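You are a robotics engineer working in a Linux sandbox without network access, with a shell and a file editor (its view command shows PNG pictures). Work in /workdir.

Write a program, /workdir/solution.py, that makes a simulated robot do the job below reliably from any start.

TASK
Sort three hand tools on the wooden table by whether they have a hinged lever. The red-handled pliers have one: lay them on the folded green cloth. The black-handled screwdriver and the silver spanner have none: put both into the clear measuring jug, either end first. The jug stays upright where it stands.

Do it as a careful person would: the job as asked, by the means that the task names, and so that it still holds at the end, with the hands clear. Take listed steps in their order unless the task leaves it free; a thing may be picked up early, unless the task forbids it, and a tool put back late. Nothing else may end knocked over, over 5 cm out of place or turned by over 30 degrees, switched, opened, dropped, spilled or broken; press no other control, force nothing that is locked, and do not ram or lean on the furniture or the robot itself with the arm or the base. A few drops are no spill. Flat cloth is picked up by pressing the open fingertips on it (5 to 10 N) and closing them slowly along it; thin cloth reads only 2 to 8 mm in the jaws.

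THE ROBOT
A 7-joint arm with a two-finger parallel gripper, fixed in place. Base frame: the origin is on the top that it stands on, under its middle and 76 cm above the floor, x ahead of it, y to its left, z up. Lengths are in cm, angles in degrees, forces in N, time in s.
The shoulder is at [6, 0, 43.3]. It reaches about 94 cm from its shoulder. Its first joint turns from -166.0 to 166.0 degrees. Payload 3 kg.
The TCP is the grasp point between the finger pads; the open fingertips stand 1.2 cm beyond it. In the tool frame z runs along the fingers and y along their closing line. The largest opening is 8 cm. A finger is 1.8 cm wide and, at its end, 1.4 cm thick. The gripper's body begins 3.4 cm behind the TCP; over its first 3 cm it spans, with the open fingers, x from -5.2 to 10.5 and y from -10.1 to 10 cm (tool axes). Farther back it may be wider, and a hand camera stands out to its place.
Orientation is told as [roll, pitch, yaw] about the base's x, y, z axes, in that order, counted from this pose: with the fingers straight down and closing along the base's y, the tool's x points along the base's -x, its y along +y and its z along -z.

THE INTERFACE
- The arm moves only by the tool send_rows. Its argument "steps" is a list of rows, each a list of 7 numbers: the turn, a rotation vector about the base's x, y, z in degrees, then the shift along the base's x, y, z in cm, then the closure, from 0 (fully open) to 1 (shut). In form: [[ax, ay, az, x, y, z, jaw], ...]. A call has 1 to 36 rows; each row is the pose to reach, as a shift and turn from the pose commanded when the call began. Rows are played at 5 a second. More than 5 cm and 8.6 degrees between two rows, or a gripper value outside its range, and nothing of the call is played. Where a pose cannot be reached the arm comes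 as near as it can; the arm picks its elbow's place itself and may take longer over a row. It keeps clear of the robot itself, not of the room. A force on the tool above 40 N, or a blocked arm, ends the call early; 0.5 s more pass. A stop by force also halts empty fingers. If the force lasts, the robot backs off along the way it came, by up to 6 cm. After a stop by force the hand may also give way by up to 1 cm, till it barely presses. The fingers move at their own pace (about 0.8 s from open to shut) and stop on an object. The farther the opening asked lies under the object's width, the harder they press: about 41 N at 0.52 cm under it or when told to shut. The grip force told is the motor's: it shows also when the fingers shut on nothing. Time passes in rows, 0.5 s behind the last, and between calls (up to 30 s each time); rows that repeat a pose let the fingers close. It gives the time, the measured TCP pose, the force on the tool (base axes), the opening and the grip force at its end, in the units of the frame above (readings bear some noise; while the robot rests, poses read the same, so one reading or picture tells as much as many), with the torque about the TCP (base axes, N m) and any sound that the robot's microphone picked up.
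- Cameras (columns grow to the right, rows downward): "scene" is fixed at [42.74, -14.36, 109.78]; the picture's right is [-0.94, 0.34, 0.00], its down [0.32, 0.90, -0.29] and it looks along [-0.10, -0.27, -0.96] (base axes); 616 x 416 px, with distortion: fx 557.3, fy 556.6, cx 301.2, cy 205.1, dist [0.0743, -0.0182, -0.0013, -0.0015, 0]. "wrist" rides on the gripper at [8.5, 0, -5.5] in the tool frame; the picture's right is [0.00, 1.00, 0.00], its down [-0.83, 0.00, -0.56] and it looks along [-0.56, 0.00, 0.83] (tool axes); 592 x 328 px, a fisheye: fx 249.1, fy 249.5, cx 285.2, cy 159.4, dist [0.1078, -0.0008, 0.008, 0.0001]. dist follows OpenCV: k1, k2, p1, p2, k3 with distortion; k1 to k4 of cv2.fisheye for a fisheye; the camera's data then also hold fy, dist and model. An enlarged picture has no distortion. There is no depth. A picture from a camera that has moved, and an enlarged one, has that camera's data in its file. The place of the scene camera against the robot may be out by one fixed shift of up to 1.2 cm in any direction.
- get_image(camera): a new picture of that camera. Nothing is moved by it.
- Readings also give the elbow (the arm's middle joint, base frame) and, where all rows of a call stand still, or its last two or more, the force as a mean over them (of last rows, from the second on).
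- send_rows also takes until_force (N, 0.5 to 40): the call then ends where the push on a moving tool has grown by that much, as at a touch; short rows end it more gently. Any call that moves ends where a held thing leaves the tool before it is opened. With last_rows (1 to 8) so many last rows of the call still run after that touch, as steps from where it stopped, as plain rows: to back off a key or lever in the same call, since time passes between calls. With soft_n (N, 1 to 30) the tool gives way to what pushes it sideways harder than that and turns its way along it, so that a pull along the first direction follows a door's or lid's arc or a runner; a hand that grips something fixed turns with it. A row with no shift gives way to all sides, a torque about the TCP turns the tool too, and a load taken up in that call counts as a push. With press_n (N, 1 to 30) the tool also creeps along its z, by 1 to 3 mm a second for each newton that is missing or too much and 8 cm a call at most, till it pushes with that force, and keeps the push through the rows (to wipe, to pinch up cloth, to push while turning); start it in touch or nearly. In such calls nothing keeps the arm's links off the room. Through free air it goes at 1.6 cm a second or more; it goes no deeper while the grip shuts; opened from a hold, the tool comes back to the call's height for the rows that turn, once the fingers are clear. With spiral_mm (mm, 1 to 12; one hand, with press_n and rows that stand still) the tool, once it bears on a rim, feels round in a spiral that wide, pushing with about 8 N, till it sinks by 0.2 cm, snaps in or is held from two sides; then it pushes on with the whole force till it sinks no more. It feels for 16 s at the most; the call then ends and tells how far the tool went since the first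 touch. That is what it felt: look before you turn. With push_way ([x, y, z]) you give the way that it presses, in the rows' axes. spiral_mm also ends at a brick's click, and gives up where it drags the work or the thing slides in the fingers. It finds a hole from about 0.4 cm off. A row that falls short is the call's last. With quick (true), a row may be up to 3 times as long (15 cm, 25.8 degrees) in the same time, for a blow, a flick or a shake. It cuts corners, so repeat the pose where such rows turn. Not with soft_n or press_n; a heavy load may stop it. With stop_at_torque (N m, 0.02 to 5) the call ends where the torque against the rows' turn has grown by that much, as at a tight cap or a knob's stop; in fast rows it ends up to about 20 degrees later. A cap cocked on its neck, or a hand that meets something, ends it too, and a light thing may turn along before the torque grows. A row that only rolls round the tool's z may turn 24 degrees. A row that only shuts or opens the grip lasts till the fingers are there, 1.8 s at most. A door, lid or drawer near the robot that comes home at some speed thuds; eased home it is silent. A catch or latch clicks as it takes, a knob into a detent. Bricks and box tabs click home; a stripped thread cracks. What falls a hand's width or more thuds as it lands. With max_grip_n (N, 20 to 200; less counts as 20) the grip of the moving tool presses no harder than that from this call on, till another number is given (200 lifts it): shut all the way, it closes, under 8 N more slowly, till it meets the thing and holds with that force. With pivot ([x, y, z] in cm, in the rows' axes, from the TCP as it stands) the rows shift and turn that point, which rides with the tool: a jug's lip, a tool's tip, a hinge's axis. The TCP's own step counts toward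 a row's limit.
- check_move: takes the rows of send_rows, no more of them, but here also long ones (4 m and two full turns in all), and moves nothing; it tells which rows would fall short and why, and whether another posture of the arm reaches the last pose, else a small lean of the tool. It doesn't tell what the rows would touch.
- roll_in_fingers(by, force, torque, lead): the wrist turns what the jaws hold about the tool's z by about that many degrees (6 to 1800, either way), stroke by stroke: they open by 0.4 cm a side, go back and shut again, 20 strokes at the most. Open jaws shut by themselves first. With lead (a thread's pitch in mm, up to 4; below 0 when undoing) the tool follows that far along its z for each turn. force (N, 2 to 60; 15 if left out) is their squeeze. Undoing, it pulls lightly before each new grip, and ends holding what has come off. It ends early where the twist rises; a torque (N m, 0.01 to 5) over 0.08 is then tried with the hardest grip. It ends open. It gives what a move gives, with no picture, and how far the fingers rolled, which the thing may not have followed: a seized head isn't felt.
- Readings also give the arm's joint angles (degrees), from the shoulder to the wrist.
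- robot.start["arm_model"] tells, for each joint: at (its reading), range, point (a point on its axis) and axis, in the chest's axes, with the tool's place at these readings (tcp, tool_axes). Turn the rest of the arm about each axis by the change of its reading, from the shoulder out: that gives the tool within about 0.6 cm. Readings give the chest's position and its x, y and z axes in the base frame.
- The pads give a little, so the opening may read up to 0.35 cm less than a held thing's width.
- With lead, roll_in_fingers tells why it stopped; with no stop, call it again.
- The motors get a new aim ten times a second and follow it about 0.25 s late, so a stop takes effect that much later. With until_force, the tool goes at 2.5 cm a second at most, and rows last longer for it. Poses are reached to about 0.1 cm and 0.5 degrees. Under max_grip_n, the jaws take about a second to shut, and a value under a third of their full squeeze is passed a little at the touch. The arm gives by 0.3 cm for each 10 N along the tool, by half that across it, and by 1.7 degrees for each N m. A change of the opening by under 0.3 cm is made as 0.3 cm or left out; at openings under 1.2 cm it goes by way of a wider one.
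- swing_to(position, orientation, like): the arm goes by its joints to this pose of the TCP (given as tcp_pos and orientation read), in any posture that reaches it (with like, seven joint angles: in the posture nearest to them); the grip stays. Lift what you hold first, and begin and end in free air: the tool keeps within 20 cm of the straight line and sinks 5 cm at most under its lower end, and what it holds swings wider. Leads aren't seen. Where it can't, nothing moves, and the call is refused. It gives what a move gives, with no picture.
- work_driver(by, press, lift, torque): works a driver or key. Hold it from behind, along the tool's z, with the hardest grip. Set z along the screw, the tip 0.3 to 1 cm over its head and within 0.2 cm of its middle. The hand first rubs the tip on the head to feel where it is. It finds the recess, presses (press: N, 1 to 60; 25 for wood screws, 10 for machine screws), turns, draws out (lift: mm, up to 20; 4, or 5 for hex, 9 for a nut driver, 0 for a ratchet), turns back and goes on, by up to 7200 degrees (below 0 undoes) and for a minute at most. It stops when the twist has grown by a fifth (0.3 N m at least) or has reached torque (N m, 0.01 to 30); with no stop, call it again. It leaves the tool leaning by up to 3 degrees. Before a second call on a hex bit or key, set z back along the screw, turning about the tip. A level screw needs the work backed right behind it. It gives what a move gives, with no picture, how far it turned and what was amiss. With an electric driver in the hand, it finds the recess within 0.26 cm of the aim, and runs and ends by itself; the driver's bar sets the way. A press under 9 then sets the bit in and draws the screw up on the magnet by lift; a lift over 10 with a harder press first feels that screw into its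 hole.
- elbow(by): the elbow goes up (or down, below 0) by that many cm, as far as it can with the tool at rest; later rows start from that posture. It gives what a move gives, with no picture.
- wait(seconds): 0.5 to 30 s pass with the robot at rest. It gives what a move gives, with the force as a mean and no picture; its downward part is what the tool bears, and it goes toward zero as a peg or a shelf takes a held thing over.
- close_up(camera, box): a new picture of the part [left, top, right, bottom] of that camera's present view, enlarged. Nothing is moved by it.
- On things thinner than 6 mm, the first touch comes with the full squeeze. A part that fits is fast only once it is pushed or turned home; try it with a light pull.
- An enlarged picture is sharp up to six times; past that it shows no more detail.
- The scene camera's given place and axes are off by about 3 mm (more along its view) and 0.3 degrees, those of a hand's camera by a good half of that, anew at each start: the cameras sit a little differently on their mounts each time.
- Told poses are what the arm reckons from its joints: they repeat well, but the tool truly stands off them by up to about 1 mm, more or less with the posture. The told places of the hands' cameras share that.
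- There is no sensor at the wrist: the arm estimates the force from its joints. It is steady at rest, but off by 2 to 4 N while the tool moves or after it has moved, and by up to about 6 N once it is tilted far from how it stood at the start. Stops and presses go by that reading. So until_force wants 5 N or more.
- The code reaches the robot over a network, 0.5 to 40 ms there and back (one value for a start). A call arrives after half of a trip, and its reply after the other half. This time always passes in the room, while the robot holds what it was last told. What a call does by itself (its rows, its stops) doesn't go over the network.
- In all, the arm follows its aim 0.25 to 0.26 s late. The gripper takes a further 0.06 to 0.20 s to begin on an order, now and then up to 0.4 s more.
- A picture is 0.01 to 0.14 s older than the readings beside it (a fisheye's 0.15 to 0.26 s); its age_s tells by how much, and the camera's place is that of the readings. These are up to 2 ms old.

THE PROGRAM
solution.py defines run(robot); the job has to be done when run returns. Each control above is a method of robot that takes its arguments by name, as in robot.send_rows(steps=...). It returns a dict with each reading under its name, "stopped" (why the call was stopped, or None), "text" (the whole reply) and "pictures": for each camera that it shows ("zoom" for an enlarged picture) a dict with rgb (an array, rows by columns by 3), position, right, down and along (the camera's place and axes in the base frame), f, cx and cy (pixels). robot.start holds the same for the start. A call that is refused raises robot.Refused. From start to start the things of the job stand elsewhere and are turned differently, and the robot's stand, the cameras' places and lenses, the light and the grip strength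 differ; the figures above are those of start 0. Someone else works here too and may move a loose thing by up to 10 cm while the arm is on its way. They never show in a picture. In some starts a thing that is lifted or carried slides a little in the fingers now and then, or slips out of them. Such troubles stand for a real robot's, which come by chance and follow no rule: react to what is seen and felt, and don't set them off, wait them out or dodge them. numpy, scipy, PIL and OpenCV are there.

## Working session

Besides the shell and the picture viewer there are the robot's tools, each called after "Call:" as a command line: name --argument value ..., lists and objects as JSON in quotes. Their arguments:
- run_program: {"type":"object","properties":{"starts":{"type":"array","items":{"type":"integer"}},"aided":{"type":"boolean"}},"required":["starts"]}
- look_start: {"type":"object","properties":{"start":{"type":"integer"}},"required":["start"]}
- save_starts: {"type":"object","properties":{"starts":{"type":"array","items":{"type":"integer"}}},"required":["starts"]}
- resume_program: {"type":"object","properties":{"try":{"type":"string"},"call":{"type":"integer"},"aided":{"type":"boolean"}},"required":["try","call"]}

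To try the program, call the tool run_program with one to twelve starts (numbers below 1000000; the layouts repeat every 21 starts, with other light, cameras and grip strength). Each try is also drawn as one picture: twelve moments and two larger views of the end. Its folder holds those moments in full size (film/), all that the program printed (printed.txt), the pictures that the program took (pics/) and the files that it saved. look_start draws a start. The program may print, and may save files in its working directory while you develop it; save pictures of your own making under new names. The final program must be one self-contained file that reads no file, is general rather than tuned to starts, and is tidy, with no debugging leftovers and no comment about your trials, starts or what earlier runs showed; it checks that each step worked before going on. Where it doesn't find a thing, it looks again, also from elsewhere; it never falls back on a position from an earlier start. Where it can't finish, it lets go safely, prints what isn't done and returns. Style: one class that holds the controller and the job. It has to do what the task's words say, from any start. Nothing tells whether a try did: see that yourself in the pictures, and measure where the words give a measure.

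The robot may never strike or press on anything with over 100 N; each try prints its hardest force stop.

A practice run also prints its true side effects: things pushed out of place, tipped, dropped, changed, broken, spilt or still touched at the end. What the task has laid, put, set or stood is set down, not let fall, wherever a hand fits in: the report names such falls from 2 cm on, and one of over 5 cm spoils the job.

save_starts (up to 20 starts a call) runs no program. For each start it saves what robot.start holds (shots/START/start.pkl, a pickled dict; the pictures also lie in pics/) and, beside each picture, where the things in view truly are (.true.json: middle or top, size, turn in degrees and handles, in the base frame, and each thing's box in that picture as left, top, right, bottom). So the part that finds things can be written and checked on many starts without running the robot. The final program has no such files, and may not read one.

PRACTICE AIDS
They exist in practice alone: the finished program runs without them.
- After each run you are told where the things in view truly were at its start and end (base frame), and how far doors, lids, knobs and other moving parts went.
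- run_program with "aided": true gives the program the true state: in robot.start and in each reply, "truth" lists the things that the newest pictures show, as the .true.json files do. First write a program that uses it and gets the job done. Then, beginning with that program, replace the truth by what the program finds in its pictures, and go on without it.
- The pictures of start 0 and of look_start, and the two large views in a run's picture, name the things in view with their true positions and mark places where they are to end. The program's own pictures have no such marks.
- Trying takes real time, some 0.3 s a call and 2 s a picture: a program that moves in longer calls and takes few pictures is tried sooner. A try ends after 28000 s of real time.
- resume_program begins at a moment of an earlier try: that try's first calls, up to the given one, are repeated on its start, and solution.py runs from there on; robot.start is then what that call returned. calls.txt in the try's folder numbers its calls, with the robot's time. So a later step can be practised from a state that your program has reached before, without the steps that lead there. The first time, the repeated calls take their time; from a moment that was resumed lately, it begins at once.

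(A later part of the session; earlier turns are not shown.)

```bash
cd /workdir; cat dev/src/30_class.py
```

```text
class ToolSorter:
    """The controller and the job."""

    def __init__(self, robot):
        self.robot = robot
        self.reading = robot.start
        self.position, self.axes = self.measured_pose()
        self.opening = MAX_OPENING
        model = robot.start["arm_model"]
        self.model = {key: np.array(value, float) for key, value in model.items()}
        self.shoulder = self.model["point"][0] + robot.start["chest position"]
        self.low_limits, self.high_limits = (self.model["range"] + [8, -8]).T.copy()
        self.low_limits[[1, 3, 5]] = -50, 33, 3
        self.camera_place = (robot.start["pictures"]["wrist"]["position"] - self.position) @ self.axes
        self.things = {}
        self.handle_yaw = None
        self.surveyed, self.done = set(), set()
        self.held = None
        self.seen_free = np.zeros(GRID_SHAPE, bool)
        self.seen_blocked = np.zeros(GRID_SHAPE, bool)
        self.bare_table = np.zeros(GRID_SHAPE[:2], bool)
        self.clutter_distance = np.full(GRID_SHAPE, 50.0, np.float32)

    # ------------------------------------------------------------------ the arm's kinematics

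    def forward(self, joints):
        """For postures (n, 7): the TCP, the hand's axes, and a point and the axis of each joint."""
        axes = np.tile(np.eye(3), (len(joints), 1, 1))
        shift = np.tile(np.array(self.robot.start["chest position"], float), (len(joints), 1))
        pivots, directions = [], []
        for point, axis, change in zip(self.model["point"], unit(self.model["axis"]),
                                       (joints - self.model["at"]).T):
            pivots.append(axes @ point + shift)
            directions.append(axes @ axis)
            axes = axes @ turn(axis, change)
            shift = pivots[-1] - axes @ point
        hand = Rotation.from_matrix(self.model["tool_axes"].T).as_matrix()
        return axes @ self.model["tcp"] + shift, axes @ hand, np.stack(pivots, 1), np.stack(directions, 1)

    def refine(self, joints, position, axes, rounds=40):
        """Postures near the given ones for these hand poses, and whether each reaches its pose."""
        joints = np.clip(joints, self.low_limits, self.high_limits)
        for done in range(rounds + 1):
            tcp, hand, pivots, directions = self.forward(joints)
            twist = Rotation.from_matrix(axes @ hand.swapaxes(1, 2)).as_rotvec()
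            error = np.hstack([position - tcp, 25 * twist])
            size = np.linalg.norm(error, axis=1, keepdims=True)
            if done == rounds:
                return joints, size[:, 0] < 0.1
            error *= np.minimum(1, 12 / (size + 1e-9))
            jacobian = np.concatenate([np.cross(directions, tcp[:, None] - pivots), 25 * directions], 2)
            wish = np.zeros_like(joints)
            if done < rounds - 10:
                wish[:, 2] = -0.2 * np.radians(joints[:, 2])
            free = np.ones_like(joints)
            for _ in range(2):
                usable = jacobian * free[..., None]
                rest = error - np.einsum("nj,nji->ni", wish, usable)
                weights = np.linalg.solve(usable.swapaxes(1, 2) @ usable + 2 * np.eye(6), rest[..., None])
                step = np.degrees(wish * free + (usable @ weights)[..., 0])
                free *= ~((joints <= self.low_limits) & (step < 0) | (joints >= self.high_limits) & (step > 0))
            joints = np.clip(joints + step, self.low_limits, self.high_limits)

    def postures(self, position, axes, near):
        """The best posture for each hand pose and its cost (infinite where there is none).

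        A posture costs more the farther it lies from the posture `near`, the more its elbow is
        swung aside and the closer it comes to a joint's limit.
        """
        count = len(position)
        wrists = (-100, 0, 100)
        position, axes = np.tile(position, (len(wrists), 1)), np.tile(axes, (len(wrists), 1, 1))
        offset = position - 21 * axes[:, :, 2] - self.shoulder
        stretch = np.clip(np.hypot(offset[:, 0], offset[:, 1]), 20, 72)
        joints = np.zeros((len(position), 7))
        joints[:, 0], joints[:, 4], joints[:, 5] = bearing(offset), np.repeat(wrists, count), 55
        joints[:, 1], joints[:, 3] = 1.3 * stretch - 35, 190 - 1.6 * stretch
        roll = self.forward(joints)[1].swapaxes(1, 2) @ axes
        roll = np.degrees(np.arctan2(roll[:, 1, 0] - roll[:, 0, 1], roll[:, 0, 0] + roll[:, 1, 1]))
        middle = self.model["range"][6].mean()
        joints[:, 6] = middle + wrap(roll - middle)
        joints, reached = self.refine(joints, position, axes)
        slack = np.minimum(joints - self.low_limits, self.high_limits - joints)
        travel = np.abs(joints - np.tile(np.broadcast_to(near, (count, 7)), (len(wrists), 1)))
        cost = (travel.sum(1) / 400 + (joints[:, 2] / 45) ** 2 + np.maximum(0, 1 - joints[:, 5] / 25)
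                + 0.6 * (np.maximum(0, 1 - slack / 12) ** 2).sum(1))
        cost[~reached | (self.arm_clearance(joints) < 1.0)] = np.inf
        best = cost.reshape(-1, count).argmin(0) * count + np.arange(count)
        return joints[best], cost[best]

    # ------------------------------------------------------------------ room to move

    def thing_distance(self, name, points):
        """Distance of points from a thing. The jug counts as solid; an unseen handle as all round."""
        position, axes = frame_of(self.things[name])
        if name != "jug":
            length, width, height = SIZES[name]
            return box_distance((points - position) @ axes, (-length, -width, -5), (length, width, height))
        local = (points - position) @ turn(UP, self.handle_yaw or 0)
        section = np.stack([np.hypot(local[..., 0], local[..., 1]), np.zeros(local.shape[:-1]), local[..., 2]], -1)
        local = section if self.handle_yaw is None else local
        return np.min([box_distance(section, (-JUG_RIM, -9, -5), (JUG_RIM, 9, JUG_HEIGHT)),
                       box_distance(local, (-JUG_SPOUT, -2, 10), (JUG_SPOUT, 2, JUG_HEIGHT)),
                       box_distance(local, (0, -1.6, -5), (JUG_HANDLE, 1.6, JUG_HANDLE_TOP))], 0)

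    def clearance(self, points, ignore=()):
        """Distance of points from the clutter, the stand and the known things; not from the table."""
        flat = points.reshape(-1, 3)
        distance = ndimage.map_coordinates(self.clutter_distance, (flat - GRID_LOW).T, order=1, mode="nearest")
        near = flat[:, 0] < STAND_BOXES[0][1][0] + 12
        for low, high in STAND_BOXES:
            distance[near] = np.minimum(distance[near], box_distance(flat[near], low, high))
        for name, pose in self.things.items():
            near = (np.abs(flat[:, 0] - pose[0]) < 22) & (np.abs(flat[:, 1] - pose[1]) < 22)
            if name not in ignore:
                distance[near] = np.minimum(distance[near], self.thing_distance(name, flat[near]))
        return distance.reshape(points.shape[:-1])

    def arm_clearance(self, joints):
        """How far the elbow, forearm and wrist stay from everything, the robot's column included."""
        tcp, hand, pivots, _ = self.forward(joints)
        elbow, wrist, along = pivots[:, 3], pivots[:, 4], hand[:, :, 2]
        centres = np.stack([elbow + (wrist - elbow) * part for part in (0, 0.3, 0.6, 0.8, 1)]
                           + [tcp - along * back for back in (14, 21, 27)], 1)
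        distance = np.minimum(self.clearance(centres), centres[..., 2])
        column = centres[:, 3:] - self.shoulder
        column[..., 2] = np.maximum(column[..., 2], 0)
        distance[:, 3:] = np.minimum(distance[:, 3:], np.linalg.norm(column, axis=-1) - 10)
        return (distance - [9, 8, 8, 8, 7, 5, 5.5, 5.5]).min(1)

    # ------------------------------------------------------------------ moving

    @property
    def joints(self):
        return np.array(self.reading["joint angles"], float)

    def measured_pose(self):
        turned = Rotation.from_euler("xyz", self.reading["orientation"], degrees=True).as_matrix()
        return np.array(self.reading["tcp_pos"], float), turned @ FINGERS_DOWN

    def rows(self, positions, axes):
        turns = Rotation.from_matrix(axes @ self.axes.T).as_rotvec(degrees=True)
        closure = np.full(len(turns), 1 - self.opening / MAX_OPENING)
        return np.column_stack([turns, positions - self.position, closure]).tolist()

    def follow(self, positions, axes, pace=4.0, **options):
        """Go through hand poses at `pace` cm a row, starting and ending softly; True on arrival."""
        positions = np.vstack([self.position, positions])
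        turns = Rotation.from_matrix(np.concatenate([self.axes[None], np.reshape(axes, (-1, 3, 3))]))
        steps = (turns[1:] * turns[:-1].inv()).as_rotvec()
        lengths = np.maximum(np.linalg.norm(np.diff(positions, axis=0), axis=1),
                             32 * np.linalg.norm(steps, axis=1)) + 1e-6
        marks = np.concatenate([[0], np.cumsum(lengths)])
        for begin, end in itertools.pairwise(np.linspace(0, marks[-1], int(marks[-1] / pace / 22) + 2)):
            count = int(np.ceil((end - begin) / pace)) + 2
            speeds = np.minimum(np.minimum(np.arange(count), np.arange(count)[::-1]) + 1, 2.5)
            parts = np.append(np.cumsum(speeds) / speeds.sum(), [1.0, 1.0])
            place = np.interp(begin + parts * (end - begin), marks, np.arange(len(marks)))
            leg = np.minimum(place.astype(int), len(steps) - 1)
            part = (place - leg)[:, None]
            way = positions[leg] * (1 - part) + positions[leg + 1] * part
            way_axes = (Rotation.from_rotvec(steps[leg] * part) * turns[leg]).as_matrix()
            self.reading = self.robot.send_rows(steps=self.rows(way, way_axes), **options)
            position, hand = self.measured_pose()
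            turned = Rotation.from_matrix(hand @ way_axes[-1].T).magnitude()
            if self.reading["stopped"] or np.linalg.norm(position - way[-1]) > 0.6 or turned > 0.04:
                self.position, self.axes = position, hand
                return False
            self.position, self.axes = way[-1], way_axes[-1]
        return True

    def shift(self, by, pace=3.0, **options):
        return self.follow(self.position + by, self.axes, pace, **options)

    def set_opening(self, opening):
        """Move the fingers and wait for them; gives the gap that is left."""
        self.opening = opening
        self.reading = self.robot.send_rows(steps=self.rows(self.position[None], self.axes[None]) * 6)
        return self.reading["finger_gap"]

    def body_points(self):
        """Points on the hand and on what it holds, in the tool frame."""
        points = hand_points(self.reading["finger_gap"], 3.0)
        if self.held:
            points = np.vstack([points, placed(tool_points(self.held.name), self.held.position, self.held.axes)])
        return points

    def routes(self, position, axes, goal):
        """Ways to a hand pose with the posture `goal`, each raised over what stands in it.

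        The hand turns as it would if the joints went evenly. Its TCP goes straight, which keeps it
        over the table, or else round the robot as the joints take it.
        """
        parts = np.linspace(0, 1, 41)[:, None]
        joints = self.joints + (goal - self.joints) * parts
        if abs(goal[4] - self.joints[4]) > 40:
            # The wrist is kept bent while the forearm rolls; stretched, it could flip either way.
            joints[:, 4] = np.interp(parts[:, 0], [0.12, 0.88], joints[[0, -1], 4])
            joints[:, 5] = np.maximum(joints[:, 5], np.interp(parts[:, 0], [0, 0.15, 0.85, 1],
                                                              [joints[0, 5], 40, 40, joints[-1, 5]]))
        arc, way_axes = self.forward(joints)[:2]
        arc += (self.position - arc[0]) * (1 - parts) + (position - arc[-1]) * parts
        way_axes[0], way_axes[-1] = self.axes, axes
        body = self.body_points()
        for bend in (0.0, 0.5, 1.0):
            way = arc * bend + (self.position + (position - self.position) * parts) * (1 - bend)
            points = placed(body, way, way_axes)
            lifts = np.arange(0, 42, 2.0)
            room = np.array([np.minimum(self.clearance(points + UP * lift), points[..., 2] + lift - 3).min(1)
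                             for lift in lifts])
            wanted = np.minimum(4.0, np.minimum(room[0, 0] + 30 * parts, room[0, -1] + 30 * (1 - parts)))
            lift = lifts[(room >= wanted.T - 0.1).argmax(0)]
            lift = (lift * np.maximum(0, 1 - (4 * (parts - parts.T)) ** 2)).max(1)
            way = np.vstack([way + lift[:, None] * UP, position])
            way_axes_all = np.concatenate([way_axes, axes[None]])
            tracked, reached = self.refine(np.vstack([joints, goal]), way, way_axes_all, 15)
            if bend == 1.0 or (reached[3:].all() and self.arm_clearance(tracked[3:]).min() > 0):
                yield way, way_axes_all

    def playable(self, positions, axes):
        """Whether the robot says that it can follow these hand poses from where it is."""
        picks = np.unique(np.append(np.linspace(0, len(positions) - 1, 30).astype(int), np.arange(len(positions))[-4:]))
        try:
            answer = self.robot.check_move(steps=self.rows(positions[picks], axes[picks]))
        except self.robot.Refused:
            return False
        return not answer["text"].startswith("would fall short")

    def travel(self, position, axes, goal, then=()):
        """Go through free air to a hand pose; from there the TCP must be able to go on through `then`."""
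        for way, way_axes in self.routes(position, axes, goal):
            if self.playable(np.vstack([way, *then]), np.concatenate([way_axes] + [axes[None]] * len(then))):
                return self.follow(way, way_axes, 2.8 if self.held else 4.0)
        return False

    def untwist(self):
        """High over the table, bring the arm into a plain posture from which all ways are open."""
        outward = bearing(self.position - self.shoulder)
        position = self.shoulder + 52 * heading(outward) + 5 * UP
        for by in ((0, 0, 12), position - self.position - 12 * UP):
            for part in (1.0, 0.6, 0.3):
                if self.playable((self.position + part * np.array(by))[None], self.axes[None]):
                    self.shift(part * np.array(by))
                    break
        if self.position[2] < 35:
            return
        plain = np.array([outward, 0, 0, 110, 0, 60, -45])
        position, axes = (value[0] for value in self.forward(plain[None])[:2])
        orientation = Rotation.from_matrix(axes @ FINGERS_DOWN).as_euler("xyz", degrees=True)
        try:
            self.reading = self.robot.swing_to(position=position.tolist(), orientation=orientation.tolist(),
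                                               like=plain.tolist())
        except self.robot.Refused:
            return
        self.position, self.axes = self.measured_pose()

    def reach(self, moves):
        """Travel to the outer end of the first move that the arm can make; gives its index."""
        for untwisted in (False, True):
            for index, move in enumerate(moves[:6]):
                if self.travel(move.way[-1], move.axes, move.joints, [*move.way[-2::-1], move.position]):
                    return index
                if self.reading["stopped"]:
                    return None
            if moves and not untwisted:
                self.untwist()
        return None

    def travel_to_best(self, positions, axes, costs):
        """Go to the cheapest of these hand poses that can be reached; True on arrival."""
        moves = self.best_moves(costs, positions, axes, positions[:, None])
        return self.reach([move for _, move in moves]) is not None

    # ------------------------------------------------------------------ looking

    def picture(self, camera):
        if camera == "wrist":
            self.reading = self.robot.wait(seconds=0.5)
        return self.develop(self.robot.get_image(camera=camera)["pictures"][camera], camera)

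    def develop(self, picture, camera):
        """A picture with its log colours and tones added, blank where the hand covers it."""
        view = dict(picture)
        colour = cv2.GaussianBlur(np.log(view["rgb"].astype(np.float32) + 12), (0, 0), 0.6)
        if camera == "wrist":
            covered = np.zeros(colour.shape[:2], np.uint8)
            for low, high in hand_boxes(self.reading["finger_gap"]):
                pixels = project(view, placed(box_skin(low, high, 0.5), *self.measured_pose()))
                pixels = pixels[pixels[:, 0] > -1000]
                if len(pixels) and high[0] < 2.5:
                    cv2.fillConvexPoly(covered, cv2.convexHull(pixels.astype(np.int32)), 1)
            colour[cv2.dilate(covered, np.ones((9, 9))) > 0] = np.nan
        view["colour"], view["tone"] = colour, tones(colour)
        return view

    def hover_over(self, target, distance=48.0):
        """Bring the wrist camera over a point, looking down at it past the fingers."""
        outward = bearing(target - self.shoulder)
        slants, yaws = combinations([0, 12, 24, 36], np.arange(-180, 180, 30))
        axes = turn(heading(outward - 90), slants) @ aim(outward + yaws, -26.0)
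        sight = axes @ (turn([0, -1, 0], 26.0) @ UP)
        positions = target - distance * sight - axes @ self.camera_place
        room = self.clearance(placed(self.body_points(), positions, axes)).min(1)
        return self.travel_to_best(positions, axes, np.where(room > 4, slants / 25, np.inf))

    def stereo_pictures(self, view):
        """A wrist picture just taken and two more, from the corners of a level triangle."""
        views = [view]
        outward = bearing(self.position - self.shoulder)
        if np.linalg.norm((self.position - self.shoulder)[:2]) > 50:
            outward += 180
        for yaw in (outward + 35, outward - 90):
            self.shift(heading(yaw) * 11, pace=4.0)
            views.append(self.picture("wrist"))
        return views

    def map_clutter(self, views, centre, reach=45.0, step=0.25):
        """Add what three wrist pictures show of the heights round a centre to the clutter map."""
        first = views[0]
        ground = table_grid(centre, reach, step)
        pixels = project(first, ground)
        heights = surface_heights(views, ground, step)
        woods = [wooden(view["tone"]).astype(np.float32) for view in views]
        wood = sample(woods[0], pixels) > 0.5
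        coarse = ground[::4, ::4]
        rays = along_rays(first, coarse, np.arange(0.5, 30)[:, None, None])
        modelled = np.min([self.thing_distance(name, rays) for name in self.things]
                          + [box_distance(rays, *STAND_BOXES[0]),
                             np.linalg.norm((rays - self.shoulder)[..., :2], axis=-1) - 12], axis=(0, 1)) < 0.8
        modelled = cv2.resize(np.uint8(modelled), heights.shape, interpolation=cv2.INTER_NEAREST) > 0
        shown = np.isfinite(sample(first["tone"], pixels)[..., 0] + heights)
        solid = ndimage.binary_opening(~wood & ~modelled & shown, np.ones((5, 5)))
        # Thin and see-through parts match badly, so a tall reading spreads over all that hangs on it.
        tall = ndimage.grey_opening(np.where(solid & (heights > 5), heights, 0), 5)
        for _ in range(int(6 / step)):
            tall = np.where(tall > 0, tall, ndimage.grey_dilation(tall, 5) * solid)
        level = np.maximum((np.clip(np.nan_to_num(heights), 0, 3) + 0.7) * solid, tall)
        level = np.where(shown & ~modelled, level, np.nan).astype(np.float32)

        low = np.maximum(np.append(np.round(centre[:2] - reach), 0) - GRID_LOW, 0).astype(int)
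        part = np.s_[low[0]:low[0] + int(2 * reach), low[1]:low[1] + int(2 * reach), :34]
        cells = np.moveaxis(np.indices(GRID_SHAPE)[(slice(None), *part)], 0, -1) + GRID_LOW
        feet = first["position"] + (cells - first["position"]) * (
            first["position"][2] / np.maximum(first["position"][2] - cells[..., 2:], 1))
        spots = np.float32((feet - ground[0, 0])[..., :2] / step)
        surface = sample(level, spots)
        # Low things may have been moved, so there the newest look counts.
        renewed = (cells[..., 2] < 4) & (sample(np.float32(shown), spots) > 0.99)
        self.seen_blocked[part] &= ~renewed
        self.seen_free[part] &= ~renewed
        self.seen_blocked[part] |= cells[..., 2] < surface - 0.3
        self.seen_free[part] |= cells[..., 2] > surface + 4.0 * (surface > 0.3) - 0.3
        for view, mask in zip(views, woods):
            table = mask * (cv2.blur(np.nan_to_num(view["tone"][..., 2]), (7, 7)) < 0.11)
            self.bare_table[part[:2]] |= sample(table, project(view, cells[:, :, 0])) > 0.99
            self.seen_free[part] |= (sample(mask, project(view, cells)) > 0.99) & (cells[..., 2] > 4)
        occupied = self.seen_blocked & ~self.seen_free
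        if occupied.any():
            self.clutter_distance = ndimage.distance_transform_edt(~occupied).astype(np.float32) - 0.5
```

```bash
cd /workdir; cat dev/src/40_plan.py dev/src/50_job.py
```

```text
    # ------------------------------------------------------------------ planning

    def crowding(self, points, ignore=()):
        """The cost of having each set of points (n, m, 3) near other things; infinite if too near."""
        room = (self.clearance(points, ignore) - np.clip(0.3 + 0.1 * points[..., 2], 0.3, 1.2)).min(-1)
        return np.where(room > 0, np.maximum(0, 1 - room / 2.5) ** 2, np.inf)

    def best_moves(self, costs, positions, axes, ways, keep=80):
        """Those of the cheaper hand poses that the arm reaches, with their ways out, best first."""
        order = np.argsort(costs)[:keep]
        order = order[np.isfinite(costs[order])]
        if not len(order):
            return []
        joints, posture_costs = self.postures(positions[order], axes[order], self.joints)
        joints, reached = self.refine(joints, ways[order, -1], axes[order], 15)
        totals = np.where(reached, costs[order] + posture_costs, np.inf)
        return [(order[k], Move(totals[k], positions[order[k]], axes[order[k]], ways[order[k]], joints[k]))
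                for k in np.argsort(totals) if np.isfinite(totals[k])]

    @staticmethod
    def hand_on(hold, poses):
        """The hand's positions and axes when the tool that it holds lies at these poses."""
        position, axes = frame_of(poses)
        axes = axes @ hold.axes.T
        return position - axes @ hold.position, axes

    @staticmethod
    def holds(name, use):
        """The ways to take a tool off the table for a use, with their costs.

        To hold it upright the fingers slant toward its far end, and the camera looks along it.
        """
        for x, y, width, cost in GRIPS[use][name]:
            if use == "upright":
                turns = [(180 * (x < 0), tilt, 0, abs(tilt + 39) / 25) for tilt in (-44, -39, -33)]
            else:
                turns = [(side, tilt, lean, abs(tilt) / 45 + abs(lean) / 10)
                         for side in (0, 180) for tilt in (-35, -18, 0, 18)
                         for lean in ((0, -8, 8, -16, 16) if use == "slide" and name != "spanner" else (0,))]
            for (side, tilt, lean, extra), spare in itertools.product(turns, (2.6, 1.4)):
                axes, opening = turn([1, 0, 0], lean) @ aim(side, tilt), width + spare
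                height = 0.1 - (hand_points(opening, 30) @ axes[2]).min()
                yield (cost + extra + (2.6 - spare) / 2,
                       Hold(name, -np.array([x, y, height]) @ axes, axes.T, width, opening))

    def grasps(self, name, use):
        """The holds in which a tool can be taken where it lies, each with its move, best first."""
        costs, holds = zip(*self.holds(name, use))
        positions, axes = map(np.array, zip(*[self.hand_on(hold, self.things[name]) for hold in holds]))
        costs = np.array(costs) + [
            self.crowding(placed(hand_points(hold.opening), position + LOOK_HEIGHT * UP * [[0], [0.5]], hand),
                          [name]).max() for hold, position, hand in zip(holds, positions, axes)]
        moves = self.best_moves(costs, positions, axes, positions[:, None] + LOOK_HEIGHT * UP, len(holds))
        return [(holds[index], move) for index, move in moves]

    def cloth_moves(self, hold):
        """Moves that lay the pliers on the cloth; under the robot's stand they slide in level."""
        centre, cloth_axes = frame_of(self.things["cloth"])
        x, y, yaws = combinations(np.arange(-3, 3.1, 1.5), np.arange(-3, 3.1, 1.5), np.arange(0, 360, 15))
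        local = np.stack([x, y, yaws], -1)
        overhang = np.abs(placed(tool_points("pliers"), *frame_of(local))[..., :2]).max((1, 2)) - 8.0
        costs = 0.5 * np.maximum(overhang, 0) ** 2 + 0.06 * (x ** 2 + y ** 2)
        cheap = np.argsort(costs)[:300]
        local, yaws, costs = local[cheap], yaws[cheap], costs[cheap]
        poses = np.column_stack([(centre + local * [1, 1, 0] @ cloth_axes.T)[:, :2], self.things["cloth"][2] + yaws])
        positions, axes = self.hand_on(hold, poses)
        positions += SIZES["cloth"][2] * UP
        body = np.vstack([hand_points(hold.opening, 3.0), placed(tool_points("pliers"), hold.position, hold.axes)])
        outward = unit(centre - np.clip(centre, *np.array(STAND_BOXES[0]) * [1, 1, 0]) + 1e-3 * heading(0))
        moves = []
        for slide in (0, 4, 8, 12):
            ways = positions[:, None] + slide * outward + UP * [[1.2], [LOOK_HEIGHT]]
            crowding = np.max([self.crowding(placed(body, position, axes), ["pliers", "cloth"])
                               for position in (positions, ways[:, 0], ways[:, 0] + 4 * UP)], 0)
            moves += self.best_moves(costs + crowding + slide / 12, positions, axes, ways, 60)
            if moves and min(move.cost for _, move in moves) < 1.5 + slide / 12:
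                break
        return sorted((move for _, move in moves), key=lambda move: move.cost)

    def jug_moves(self, hold, aside=0.0):
        """Moves that stand the tool in the jug on its far end, about `aside` cm from the middle."""
        length, width, height = SIZES[hold.name]
        along = hold.axes[:, 0] * np.sign(hold.position @ hold.axes[:, 0])
        tip = hold.position + length * along + height / 2 * hold.axes[:, 2]
        centre = self.things["jug"] * [1, 1, 0]
        yaws, leans, backs, gaps = combinations(np.arange(-90, 91, 15), [-6, 0, 6, 12], [0, 1, 2], [0.5, 1.4])
        yaws = yaws + bearing(centre - self.shoulder)
        axes = aim(yaws, np.degrees(np.arctan2(along[0], along[2])) + leans)
        down = axes @ along
        # The tool goes in along its own length, through one point of the jug's mouth.
        mouths = centre - backs[:, None] * heading(yaws) + aside * heading(yaws + 90) + JUG_HEIGHT * UP
        tips = mouths + down * ((JUG_FLOOR + gaps - JUG_HEIGHT) / down[:, 2])[:, None]
        tip_width = width if hold.name == "spanner" else 0.3
        margin = np.minimum(JUG_RIM - 0.3 - width - np.linalg.norm((mouths - centre)[:, :2], axis=1),
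                            JUG_FOOT - 0.3 - tip_width - np.linalg.norm((tips - centre)[:, :2], axis=1))
        positions = tips - axes @ tip
        costs = (np.where(margin > 1.0, (4 - margin) ** 2 / 8, np.inf) + gaps / 3
                 + self.crowding(placed(hand_points(hold.opening, 3.0), positions, axes), [hold.name]))
        ways = positions + mouths - tips - 3.5 * down
        return [move for _, move in self.best_moves(costs, positions, axes, ways[:, None], 130)]

    def table_costs(self, hold, poses, use):
        """The cost of leaving a tool at these poses on the table, to take it again for a use."""
        name = hold.name
        cells = np.moveaxis(np.indices(GRID_SHAPE[:2] + (1,))[..., 0], 0, -1) + GRID_LOW
        under = ndimage.binary_closing(self.bare_table, np.ones((9, 9))) & (self.thing_distance(name, cells) < 3)
        spine = placed(np.outer([-1, -0.5, 0, 0.5, 1], [SIZES[name][0], 0, 0]), *frame_of(poses))
        room = ndimage.map_coordinates(ndimage.distance_transform_edt(self.bare_table | under),
                                       np.moveaxis((spine - GRID_LOW)[..., :2], -1, 0), order=1).min(1)
        costs = (np.maximum(0, 8 - room) / 4 + np.linalg.norm((poses - self.things[name])[:, :2], axis=1) / 50
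                 + ((np.linalg.norm((poses - self.shoulder)[:, :2], axis=1) - 57) / 14) ** 2)
        costs[(room < SIZES[name][1] + 1) | (costs > np.sort(costs)[:500][-1])] = np.inf
        some = np.flatnonzero(np.isfinite(costs))
        body = np.vstack([hand_points(hold.opening, 3.0), placed(tool_points(name), hold.position, hold.axes)])
        costs[some] += self.crowding(placed(body, *self.hand_on(hold, poses[some])), [name])
        later = min(self.holds(name, use), key=lambda entry: entry[0])[1]
        positions, axes = self.hand_on(later, poses[some])
        trouble = 2 * self.crowding(placed(hand_points(MAX_OPENING, 3.0), positions, axes), [name])
        trouble += self.postures(positions, axes, self.joints)[1]
        costs[some] += np.minimum(trouble, 8)
        return costs

    def table_moves(self, hold):
        """Moves that lay the tool on the bare table, where it can be taken up in a better way."""
        poses = np.stack(combinations(np.arange(-20.0, 90, 5), np.arange(-80, 81, 5), np.arange(0, 360, 30)), -1)
        costs = self.table_costs(hold, poses, "flat" if hold.name == "pliers" else "upright")
        positions, axes = self.hand_on(hold, poses)
        return [move for _, move in self.best_moves(costs, positions, axes, positions[:, None] + 6 * UP)]

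    def slide_moves(self, hold):
        """Moves that slide the tool straight over the table to where there is more room for it."""
        start = self.things[hold.name]
        lengths, yaws = combinations([5, 9, 13, 17], np.arange(0, 360, 15))
        shifts = lengths[:, None] * heading(yaws)
        costs = self.table_costs(hold, start + shifts, "flat")
        body = np.vstack([hand_points(hold.width, 3.0), placed(tool_points(hold.name), hold.position, hold.axes)])
        room = [self.clearance(placed(body, *self.hand_on(hold, start + part * shifts)), [hold.name]).min(1)
                for part in (0, 0.25, 0.5, 0.75)]
        costs[np.min(room, 0) < np.minimum(room[0], 1.5) - 0.2] = np.inf
        positions, axes = self.hand_on(hold, start + shifts)
        return [move for _, move in self.best_moves(costs, positions, axes, positions[:, None] + 6 * UP)]

    def final_moves(self, hold):
        return self.cloth_moves(hold) if hold.name == "pliers" else self.jug_moves(hold)

    def plan(self, name, use, endings):
        """Grasps for a use from which there are `endings` (moves for a hold), the best pair first."""
        rated, ends = [], {}
        for hold, move in self.grasps(name, use):
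            key = hold.axes.tobytes() + hold.position[:2].round(1).tobytes()
            if key not in ends and len(ends) < 10 and not (len(rated) > 2 and move.cost > rated[0][0] - 1):
                ends[key] = min((end.cost for end in endings(hold)), default=np.inf)
            if np.isfinite(ends.get(key, np.inf)):
                rated = sorted(rated + [(move.cost + ends[key], hold, move)], key=lambda entry: entry[0])
        return [entry[1:] for entry in rated]

    # ------------------------------------------------------------------ finding the things

    def spot(self, name, view, centre, reach, doubt=0.0):
        """Look for a thing round a centre in a picture, and note its pose if it shows well."""
        found = candidates(view, name, centre, reach)
        if not found or found[0][0] < SURE[name] + doubt:
            return False
        self.note(name, sharpen(view, name, found[0][1])[0])
        return True

    def confirm(self, name, view):
        """Whether a near picture shows a thing about where it was; its pose is then made exact."""
        old = self.things[name]
        pose, score = climb(lambda poses: pose_score(view, name, poses, 0.5, partly=True), old, [0.8, 0.8, 4], 3)
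        if score > SURE[name] - 0.12:
            self.things[name] = sharpen(view, name, pose)[0]
            if is_near(self.things[name], old, 1.5, 8):
                return True
        self.surveyed.discard(name)
        return False

    def note(self, name, pose):
        if name == "jug" and not is_near(pose, self.things.get(name), 2.0, 360):
            self.handle_yaw = None
        self.things[name] = pose

    def scan(self):
        """Note which things the scene camera shows to have moved."""
        view = self.picture("scene")
        for name, pose in self.things.items():
            found = candidates(view, name, pose, 20)
            there = [score for score, other in found if is_near(other, pose, 2.5, 360)]
            if found and found[0][0] > max([SURE[name]] + there) + 0.05:
                self.note(name, found[0][1])
                self.surveyed.discard(name)

    def park(self, side):
        """Raise the hand and bring it near the stand, turned aside from the scene camera's view."""
        camera = self.robot.start["pictures"]["scene"]
        middle = camera["position"] - camera["along"] * camera["position"][2] / camera["along"][2]
        yaw = bearing(middle - self.shoulder) + side
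        yaws = np.arange(-180, 180, 30)
        positions = np.tile(self.shoulder + 42 * heading(yaw) + 5 * UP, (len(yaws), 1))
        return self.travel_to_best(positions, aim(yaws, 0.0), np.zeros(len(yaws)))

    def leads(self, name):
        """Places to look for a thing: where it was, what the scene camera suggests, then all over."""
        if name in self.things:
            yield self.things[name]
        for side in (None, -60, 60):
            if side is None or self.park(side):
                for score, pose in candidates(self.picture("scene"), name, np.array([45.0, 0.0]), 85)[:3]:
                    if score > SURE[name] - 0.15:
                        yield pose
        for reach, yaws in ((38, np.arange(-75, 76, 50)), (70, np.arange(70, -71, -28))):
            yield from self.shoulder + reach * heading(yaws)

    def survey(self, name):
        """Find a thing with the wrist camera and map what stands round it."""
        tried = []
        for place in self.leads(name):
            if any(is_near(place, other, 6, 360) for other in tried):
                continue
            tried.append(place)
            for _ in range(3):
                if not self.hover_over(place * [1, 1, 0]):
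                    break
                view = self.picture("wrist")
                if not self.spot(name, view, place, 26):
                    break
                if is_near(self.things[name], place, 7, 360):
                    self.take_stock(name, view)
                    return True
                place = self.things[name]
        self.things.pop(name, None)
        return False

    def take_stock(self, name, view):
        for other, pose in self.things.items():
            if other != name and is_near(pose, self.things[name], 30, 360):
                self.spot(other, view, pose, 18, doubt=0.12)
        views = self.stereo_pictures(view)
        self.map_clutter(views, self.things[name])
        if name == "jug":
            self.handle_yaw = handle_yaw(views, self.things[name])
        self.surveyed.add(name)

    # ------------------------------------------------------------------ handling the tools

    def take(self, name, grasps):
        """Grip a tool, looking at it again on the way down; True if the fingers hold it."""
        self.opening = max(hold.opening for hold, _ in grasps[:8])
        index = self.reach([move for _, move in grasps])
        if index is None:
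            return False
        hold, move = grasps[index]
        self.opening = hold.opening
        if not self.confirm(name, self.picture("wrist")):
            return False
        position, axes = self.hand_on(hold, self.things[name])
        self.follow(position + 3.5 * UP, axes, 2.5)
        self.follow(position, axes, 1.0, until_force=TOUCH)
        if self.position[2] < position[2] + 0.35:
            gap = self.set_opening(0.0)
            if abs(gap - hold.width) < 0.15 * hold.width + 0.2:
                self.held = hold
                return True
        self.let_go(hold.opening)
        return False

    def let_go(self, opening, way=None):
        """Open the fingers and leave along a way, or else straight up."""
        self.held = None
        self.set_opening(opening)
        way = self.position + LOOK_HEIGHT * UP if way is None else way
        way = np.reshape(way, (-1, 3))
        self.follow(way, np.tile(self.axes, (len(way), 1, 1)), 2.0)

    def lift(self):
        self.shift(LOOK_HEIGHT * UP, 1.5)
        return self.still_held()

    def still_held(self):
        return self.reading["finger_gap"] > self.held.width - 0.7

    def set_down(self, move):
        """From the outer end of a move, lower the held tool until it rests, and let it go."""
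        way = np.vstack([move.way[-2::-1], move.position + unit(move.way[0] - move.position) * 2.5])
        self.follow(way, np.tile(move.axes, (len(way), 1, 1)), 1.5)
        self.follow(move.position, move.axes, 1.0, until_force=TOUCH)
        self.let_go(self.held.opening, move.way)

    def lay_on_cloth(self):
        index = self.reach(moves := self.cloth_moves(self.held))
        self.picture("wrist")
        self.set_down(moves[index])
        return True

    def stand_in_jug(self):
        name = self.held.name
        moves = self.jug_moves(self.held)
        index = self.reach(moves)
        self.picture("wrist")
        self.picture("scene")
        self.set_down(moves[index])
        del self.things[name]
        self.hover_over(self.things["jug"] * [1, 1, 0], 42)
        self.picture("wrist")
        return True

    def rearrange(self, use):
        name, hold = self.held.name, self.held
        if use == "slide":
            move = self.slide_moves(hold)[0]
            self.follow(move.position, move.axes, 1.0)
            self.let_go(hold.opening)
        else:
            moves = self.table_moves(hold)
            self.lift()
            move = moves[self.reach(moves)]
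            self.set_down(move)
        origin = move.position + move.axes @ hold.position
        self.things[name] = np.append(origin[:2], bearing(move.axes @ hold.axes[:, 0]))
        self.surveyed.discard(name)

    def advance(self, name, may_slide):
        """Take one step with a tool: to its place if it can go there, else to a better spot."""
        grasps = self.plan(name, "flat" if name == "pliers" else "upright", self.final_moves)
        if grasps:
            if self.take(name, grasps) and self.lift():
                self.picture("wrist")
                if self.lay_on_cloth() if name == "pliers" else self.stand_in_jug():
                    self.done.add(name)
            return True
        for use, endings in [("flat", self.table_moves), ("slide", self.slide_moves)][:1 + may_slide]:
            grasps = self.plan(name, use, endings)
            if grasps:
                if self.take(name, grasps):
                    self.rearrange(use)
                return True
        return False

    def run(self):
        self.shift(UP * max(0.0, 48 - self.position[2]))
        view = self.picture("scene")
        for name in SURE:
            found = candidates(view, name, np.array([45.0, 0.0]), 85)
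            if found and found[0][0] > SURE[name]:
                self.things[name] = found[0][1]
        for _ in range(7):
            left = [name for name in TOOLS if name not in self.done]
            if not left:
                break
            self.scan()
            for name in ["jug", "cloth"] + left[::-1]:
                if name not in self.surveyed:
                    self.survey(name)
            if not any(self.advance(name, may_slide) for may_slide in (False, True) for name in left):
                break
```

```bash
cd /workdir; cat dev/p_dev.py dev/load.py dev/common.py dev/t_plan.py dev/t_show.py; ls runs/011_start9 runs/011_start13; cat runs/011_start13/dev.txt | head -80
```

```text
def run(robot):
    import pickle, traceback, warnings, time
    warnings.simplefilter('ignore')
    NAMES={'pliers':'pliers','folded cleaning cloth':'cloth','cross-head screwdriver':'screwdriver','measuring jug':'jug','spanner':'spanner'}
    LOG=[];TR={};lines=[]
    def tp(n,t):
        c=np.array(t['centre']);u=heading(t['yaw'])[:2];v=np.array([-u[1],u[0]])
        return np.r_[c[:2]+{'jug':-1.4*u,'pliers':.8*v}.get(n,0),t['yaw']]
    def say(*a): lines.append(f'{s.reading.get("time_s",0):5.0f} '+' '.join(str(x) for x in a))
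    class Dev(ToolSorter):
        def develop(self,picture,camera):
            v=super().develop(picture,camera)
            T={NAMES[t['name']]:t for t in self.last.get('truth',[]) if t['name'] in NAMES};TR.update(T)
            v['id']=len(LOG);LOG.append(dict(view=dict(picture),camera=camera,T=T,gap=self.reading['finger_gap'],pose=self.measured_pose(),held=self.held and tuple(self.held),things=dict(self.things),t=self.reading.get('time_s'),stack=[f.name for f in traceback.extract_stack()[-6:-2]],q=self.joints))
            return v
        def spot(self,name,view,*a,**k):
            r=super().spot(name,view,*a,**k)
            if not k:
                e=''
                if r and name in LOG[view['id']]['T']:
                    t=tp(name,LOG[view['id']]['T'][name]);d=self.things[name]-t;e=np.r_[((d*[1,1,0])@turn(UP,t[2]))[:2],wrap(d[2],90 if name=='cloth' else 360)].round(2)
                say('  spot',name,'#%d'%view['id'],r,e)
            return r
        def confirm(self,name,view):
            old=self.things[name];r=super().confirm(name,view);e=''
            if name in LOG[view['id']]['T']:
                t=tp(name,LOG[view['id']]['T'][name]);d=self.things[name]-t;e=np.r_[((d*[1,1,0])@turn(UP,t[2]))[:2],wrap(d[2],90 if name=='cloth' else 360)].round(2)
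            say('  confirm',name,'#%d'%view['id'],r,e);return r
        def travel(self,p,a,goal,then=()):
            q=self.joints;r=super().travel(p,a,goal,then)
            if not r: say('  travel FAILED',q.round(),'to',goal.round())
            elif np.abs(self.joints-goal).max()>45: say('  travel other',q.round(),'to',goal.round(),'got',self.joints.round())
            return r
        def follow(self,*a,**k):
            r=super().follow(*a,**k)
            if not r: say('  FOLLOW short',self.reading['stopped'],self.position.round(1),'goal',np.reshape(a[0],(-1,3))[-1].round(1),'F',self.reading['ft_force'],[f.name for f in traceback.extract_stack()[-4:-1]])
            return r
        def set_opening(self,o):
            g=super().set_opening(o);say('  open',round(o,1),'gap',g,self.position.round(1));return g
    def wrapm(n):
        f=getattr(ToolSorter,n)
        def g(self,*a,**k):
            r=f(self,*a,**k)
            x=len(r) if isinstance(r,list) else r
            if n not in('travel','hover_over','park') or not r: say(n,*[y for y in a if isinstance(y,str)],'->',x,self.joints.round() if n in('reach','travel') else '')
            return r
        setattr(Dev,n,g)
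    for n in ('survey','take','lift','plan','untwist','hover_over','park','lay_on_cloth','stand_in_jug','rearrange','still_held','check_hold','in_jug','on_cloth'):
        if hasattr(ToolSorter,n): wrapm(n)
    class R:
        def __getattr__(_,k):
            f=getattr(robot,k)
            if k in('get_image','close_up'):
                def g(**kw): s.last=f(**kw);return s.last
                return g
            return f
    s=Dev(R());t0=time.time();np.set_printoptions(suppress=True,linewidth=200)
    try: s.run()
    except Exception: say(traceback.format_exc());print(traceback.format_exc()[-600:])
    say('end',sorted(s.done));print(lines[-1],'real',round(time.time()-t0))
    open('dev.txt','w').write('\n'.join(lines)+'\n');pickle.dump(LOG,open('log.pkl','wb'))
import glob,types,sys
from common import *
src=''.join(open(f).read() for f in sorted(glob.glob('/workdir/dev/src/*.py')))
S=types.ModuleType('S');exec(compile(src,'src','exec'),S.__dict__)
class FakeRobot:
    class Refused(Exception): pass
    def __init__(s,i): s.start=start(i%21 if i>=40 else i)
def true_pose(n,t):
    c=np.array(t['centre']);a=np.radians(t['yaw']);u=np.array([np.cos(a),np.sin(a)]);v=np.array([-u[1],u[0]])
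    return np.r_[c[:2]+{'jug':-1.4*u,'pliers':.8*v}.get(n,0),t['yaw']]
def dev_wrist(s,v,gap=8):
    A=np.c_[v['right'],v['down'],v['along']];B=np.c_[[0,1,0],[-.827,0,-.562],[-.562,0,.827]];R=Ro.from_matrix(A@B.T).as_matrix();p=v['position']-R@[8.5,0,-5.5]
    s.reading=dict(s.reading,tcp_pos=p,orientation=Ro.from_matrix(R@DOWN).as_euler('xyz',degrees=True),finger_gap=gap)
    return s.develop(v,'wrist')
def log(run,pat='*'): return pickle.load(open(sorted(glob.glob(f'/workdir/runs/{pat}_start{run}/log.pkl'))[-1],'rb'))
def true_sorter(i):
    s=S.ToolSorter(FakeRobot(i));s.things={k:true_pose(k,t) for k,t in truth(i).items()};occ=np.zeros(S.GRID_SHAPE,bool)
    cells=np.moveaxis(np.indices(S.GRID_SHAPE),0,-1)+S.GRID_LOW;seen={}
    for j in (i%21,i%21+21):
      for c in('scene','wrist'):
        if j<40:
          for t in json.load(open(f'/workdir/shots/{j}/pics/000_{c}.true.json'))['things']:
            if t['name'] not in NAMES and 'size' in t and 'foot_top_z' in t and t['foot_top_z'][0]>-2: seen[t['name'],round(t['centre'][0]/5),round(t['centre'][1]/5)]=t
    for t in seen.values():
        o,R=S.frame_of([*t['centre'][:2],t.get('yaw',0)]);l=(cells[:,:,0]-o)@R
        m=(abs(l[...,0])<t['size'][0]/2)&(abs(l[...,1])<t['size'][1]/2);h=t['foot_top_z'][1]
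        if 'cleaner' in t['name']: h=15
        occ[m,:int(h+1)]=True
    s.handle_yaw=s.things["jug"][2];s.seen=seen
    s.clutter_distance=S.ndimage.distance_transform_edt(~occ).astype(np.float32)-.5
    v=s.develop(s.robot.start['pictures']['scene'],'scene');w=S.wooden(v['tone'])&(cv2.blur(np.nan_to_num(v['tone'][...,2]),(5,5))<.12)
    s.bare_table=S.sample(w.astype(np.float32),S.project(v,cells[:,:,0]))>.5
    return s
def devlog(r): return pickle.load(open(sorted(glob.glob(f'/workdir/runs/{r}*/log.pkl'))[-1],'rb'))
def dev_view(e,s=None):
    s=s or S.ToolSorter(FakeRobot(0));p,R=e['pose']
    s.reading=dict(s.reading,tcp_pos=p,orientation=Ro.from_matrix(R@DOWN).as_euler('xyz',degrees=True),finger_gap=e['gap']);s.held=S.Hold(*e['held']) if e['held'] else None
    return s.develop(e['view'],e['camera'])
def draw(im,view,name,pos,axes,col):
    for look,h,c in S.OUTLINES[name]:
        for p in S.project(view,S.placed(S.outline(c,h,.3)[0],pos,axes)): cv2.circle(im,(int(round(p[0])),int(round(p[1]))),0,col,-1)
import pickle, json, numpy as np, cv2
NAMES={'pliers':'pliers','folded cleaning cloth':'cloth','cross-head screwdriver':'screwdriver','measuring jug':'jug','spanner':'spanner'}
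def start(i): return pickle.load(open(f'/workdir/shots/{i}/start.pkl','rb'))
def truth(i):
    T={}
    for c in('scene','wrist'):
        for t in json.load(open(f'/workdir/shots/{i}/pics/000_{c}.true.json'))['things']:
            if t['name'] in NAMES: T.setdefault(NAMES[t['name']],t)
    return T
from scipy.spatial.transform import Rotation as Ro
DOWN=np.diag([-1.,1,-1])
def rot(o): return Ro.from_euler('xyz',o,degrees=True).as_matrix()@DOWN
def project(c,X):
    d=np.asarray(X,float)-c['position'];x=d@c['right'];y=d@c['down'];z=d@c['along']
    m=c.get('model');k=c.get('dist')
    if m=='fisheye':
        r=np.hypot(x,y)+1e-9;t=np.arctan2(r,z);t2=t*t;s=t*(1+t2*(k[0]+t2*(k[1]+t2*(k[2]+t2*k[3]))))/r;a,b=x*s,y*s
    else:
        a,b=x/z,y/z
        if k is not None:
            r2=a*a+b*b;g=1+r2*(k[0]+r2*(k[1]+r2*k[4]));a,b=a*g+2*k[2]*a*b+k[3]*(r2+2*a*a),b*g+k[2]*(r2+2*b*b)+2*k[3]*a*b
    return np.stack([c['cx']+c['f']*a,c['cy']+c.get('fy',c['f'])*b],-1)
def rect(c,o,eu,ev,ur,vr,ppc,grid=True):
    u=np.arange(ur[0],ur[1],1/ppc);v=np.arange(vr[0],vr[1],1/ppc)
    X=np.asarray(o)+u[None,:,None]*np.asarray(eu)+v[:,None,None]*np.asarray(ev)
    m=project(c,X).astype(np.float32);im=cv2.remap(c['rgb'],m[...,0],m[...,1],cv2.INTER_CUBIC)
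    if grid:
        g=im.copy()
        for a in range(int(np.ceil(ur[0])),int(ur[1])+1):
            x=int((a-ur[0])*ppc);cv2.line(g,(x,0),(x,9999),(0,255,255) if a%5==0 else (0,120,255),1)
            if a%2==0:cv2.putText(im,str(a),(x+1,10),0,.35,(255,255,0))
        for a in range(int(np.ceil(vr[0])),int(vr[1])+1):
            x=int((a-vr[0])*ppc);cv2.line(g,(0,x),(9999,x),(0,255,255) if a%5==0 else (0,120,255),1)
            if a%2==0:cv2.putText(im,str(a),(0,x-1),0,.35,(255,255,0))
        im=cv2.addWeighted(im,.72,g,.28,0)
    return im
def tile(ims,cols,path='/workdir/dev/v.png'):
    h=max(i.shape[0] for i in ims);w=max(i.shape[1] for i in ims);rows=-(-len(ims)//cols)
    m=np.zeros((h*rows,w*cols,3),np.uint8)
    for k,i in enumerate(ims):
        if i.ndim==2:i=np.dstack([i]*3)
        m[k//cols*h:k//cols*h+i.shape[0],k%cols*w:k%cols*w+i.shape[1]]=i
    cv2.imwrite(path,m[...,::-1])
def pic(e): return list(e['pictures'].values())[0]
from load import *
import time,warnings;warnings.simplefilter('ignore')
np.set_printoptions(precision=0,suppress=True,linewidth=200)
def tl(a): return round(float(np.degrees(np.arctan2(-a[2,0],-a[2,2]))))
for i in (map(int,sys.argv[1:]) if sys.argv[1:] else range(21)):
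    s=true_sorter(i);out=f'{i:2d} '
    for n in S.TOOLS:
        t=time.time()
        for k,(use,f) in enumerate([('flat' if n=='pliers' else 'upright',s.final_moves),('flat',s.table_moves),('slide',s.slide_moves)]):
            G=s.plan(n,use,f)
            if G:
                h,m=G[0];e=f(h)[0];out+=f'| {n[:3]} {["direct","REGRASP","SLIDE"][k]} g{(-h.position@h.axes).round(1)} t{tl(m.axes)} l{np.degrees(np.arcsin(m.axes[2,1])):.0f} c{m.cost:.1f} > c{e.cost:.1f} '+(f'{e.position-m.position}' if k else '');break
        else: out+=f'| {n[:3]} NONE '
        out+=f'{time.time()-t:.0f}s '
        s.things.pop(n)
    print(out,flush=True)
from load import *
ims=[]
for a in sys.argv[1:]:
    r,ids=a.split(':');L=devlog(r)
    for k in map(int,ids.split(',')):
        e=L[k];im=e['view']['rgb'].copy()
        if e['held']:
            p,R=e['pose'];h=e['held'];draw(im,e['view'],h[0],p+R@h[1],R@h[2],(0,255,0))
        cv2.putText(im,f'{r} #{k}',(4,14),0,.5,(255,255,0));ims.append(im)
tile(ims,min(3,len(ims)))
runs/011_start13:
calls.txt
dev.txt
film
film.png
log.pkl
pics
printed.txt
solution.py

runs/011_start9:
calls.txt
dev.txt
film
film.png
log.pkl
pics
printed.txt
solution.py
    8   spot jug #2 True [  0.24  -0.06 139.  ]
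   15 survey jug -> True 
   20   spot cloth #5 True [-0.25  0.17  2.29]
   26 survey cloth -> True 
   32   spot screwdriver #8 True [-0.03 -0.03  0.27]
   38 survey screwdriver -> True 
   44   spot spanner #11 True [0.02 0.31 0.87]
   50 survey spanner -> True 
   54   spot pliers #14 True [-0.12 -0.03  0.06]
   60 survey pliers -> True 
   60 plan pliers flat -> 10 
   67   confirm pliers #17 True [ 0.12 -0.01  0.58]
   73   open 0.0 gap 4.8 [41.  40.   1.6]
   73 take pliers -> True 
   76 still_held -> True 
   76 lift -> True 
   93   open 7.5 gap 7.5 [26.  20.4  3.7]
   95 lay_on_cloth -> True 
   95 plan spanner upright -> 0 
   95 plan spanner flat -> 20 
  103   confirm spanner #21 False [ -0.08  -0.21 177.78]
  103 take spanner -> False 
  108   spot spanner #23 True [0.25 0.22 0.5 ]
  114 survey spanner -> True 
  114 plan spanner upright -> 6 
  127   confirm spanner #26 True [-0.02 -0.02 -0.87]
  133   open 0.0 gap 1.82 [58.6 35.1  1.6]
  133 take spanner -> True 
  136 still_held -> True 
  136 lift -> True 
  137   travel FAILED [ 21.  44.  16. 106. 115.   8.  36.] to [ 49.  35.  -3.  93.  78.  25. -96.]
  137   travel FAILED [ 21.  44.  16. 106. 115.   8.  36.] to [  41.   37.    2.   88.   68.   39. -100.]
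  137   travel FAILED [ 21.  44.  16. 106. 115.   8.  36.] to [  39.   42.    1.   79.   61.   55. -104.]
  137   travel FAILED [ 21.  44.  16. 106. 115.   8.  36.] to [  43.   31.    2.   99.   93.   26. -113.]
  137   travel FAILED [ 21.  44.  16. 106. 115.   8.  36.] to [  37.   34.    3.   94.   78.   42. -112.]
  137   travel FAILED [ 21.  44.  16. 106. 115.   8.  36.] to [  36.   51.    1.   63.   54.   72. -106.]
  149 untwist -> None 
  162   open 4.7 gap 4.62 [59.2 57.2 18. ]
  172 stand_in_jug -> True 
  172 plan screwdriver upright -> 8 
  172   travel FAILED [  49.   31.    2.   95.  -28.   34. -127.] to [ 64.  39.   2. 115. 112.  21.  40.]
  172   travel FAILED [  49.   31.    2.   95.  -28.   34. -127.] to [ 65.  40.   2. 114. 111.  20.  41.]
  172   travel FAILED [  49.   31.    2.   95.  -28.   34. -127.] to [ 60.  40.   5. 114. 118.  23.  31.]
  172   travel FAILED [  49.   31.    2.   95.  -28.   34. -127.] to [ 67.  40.   1. 113.  99.  15.  54.]
  172   travel FAILED [  49.   31.    2.   95.  -28.   34. -127.] to [ 64.  39.   2. 115. 112.  21.  40.]
  172   travel FAILED [  49.   31.    2.   95.  -28.   34. -127.] to [ 65.  40.   2. 114. 111.  20.  41.]
  182 untwist -> None 
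  192   confirm screwdriver #32 True [-0.06  0.05  0.65]
  198   open 0.0 gap 3.07 [31.  54.5  1.6]
  198 take screwdriver -> True 
  201 still_held -> True 
  201 lift -> True 
  221   open 5.7 gap 5.66 [59.4 58.1 18.8]
  229 stand_in_jug -> True 
  229 end ['pliers', 'screwdriver', 'spanner']
```

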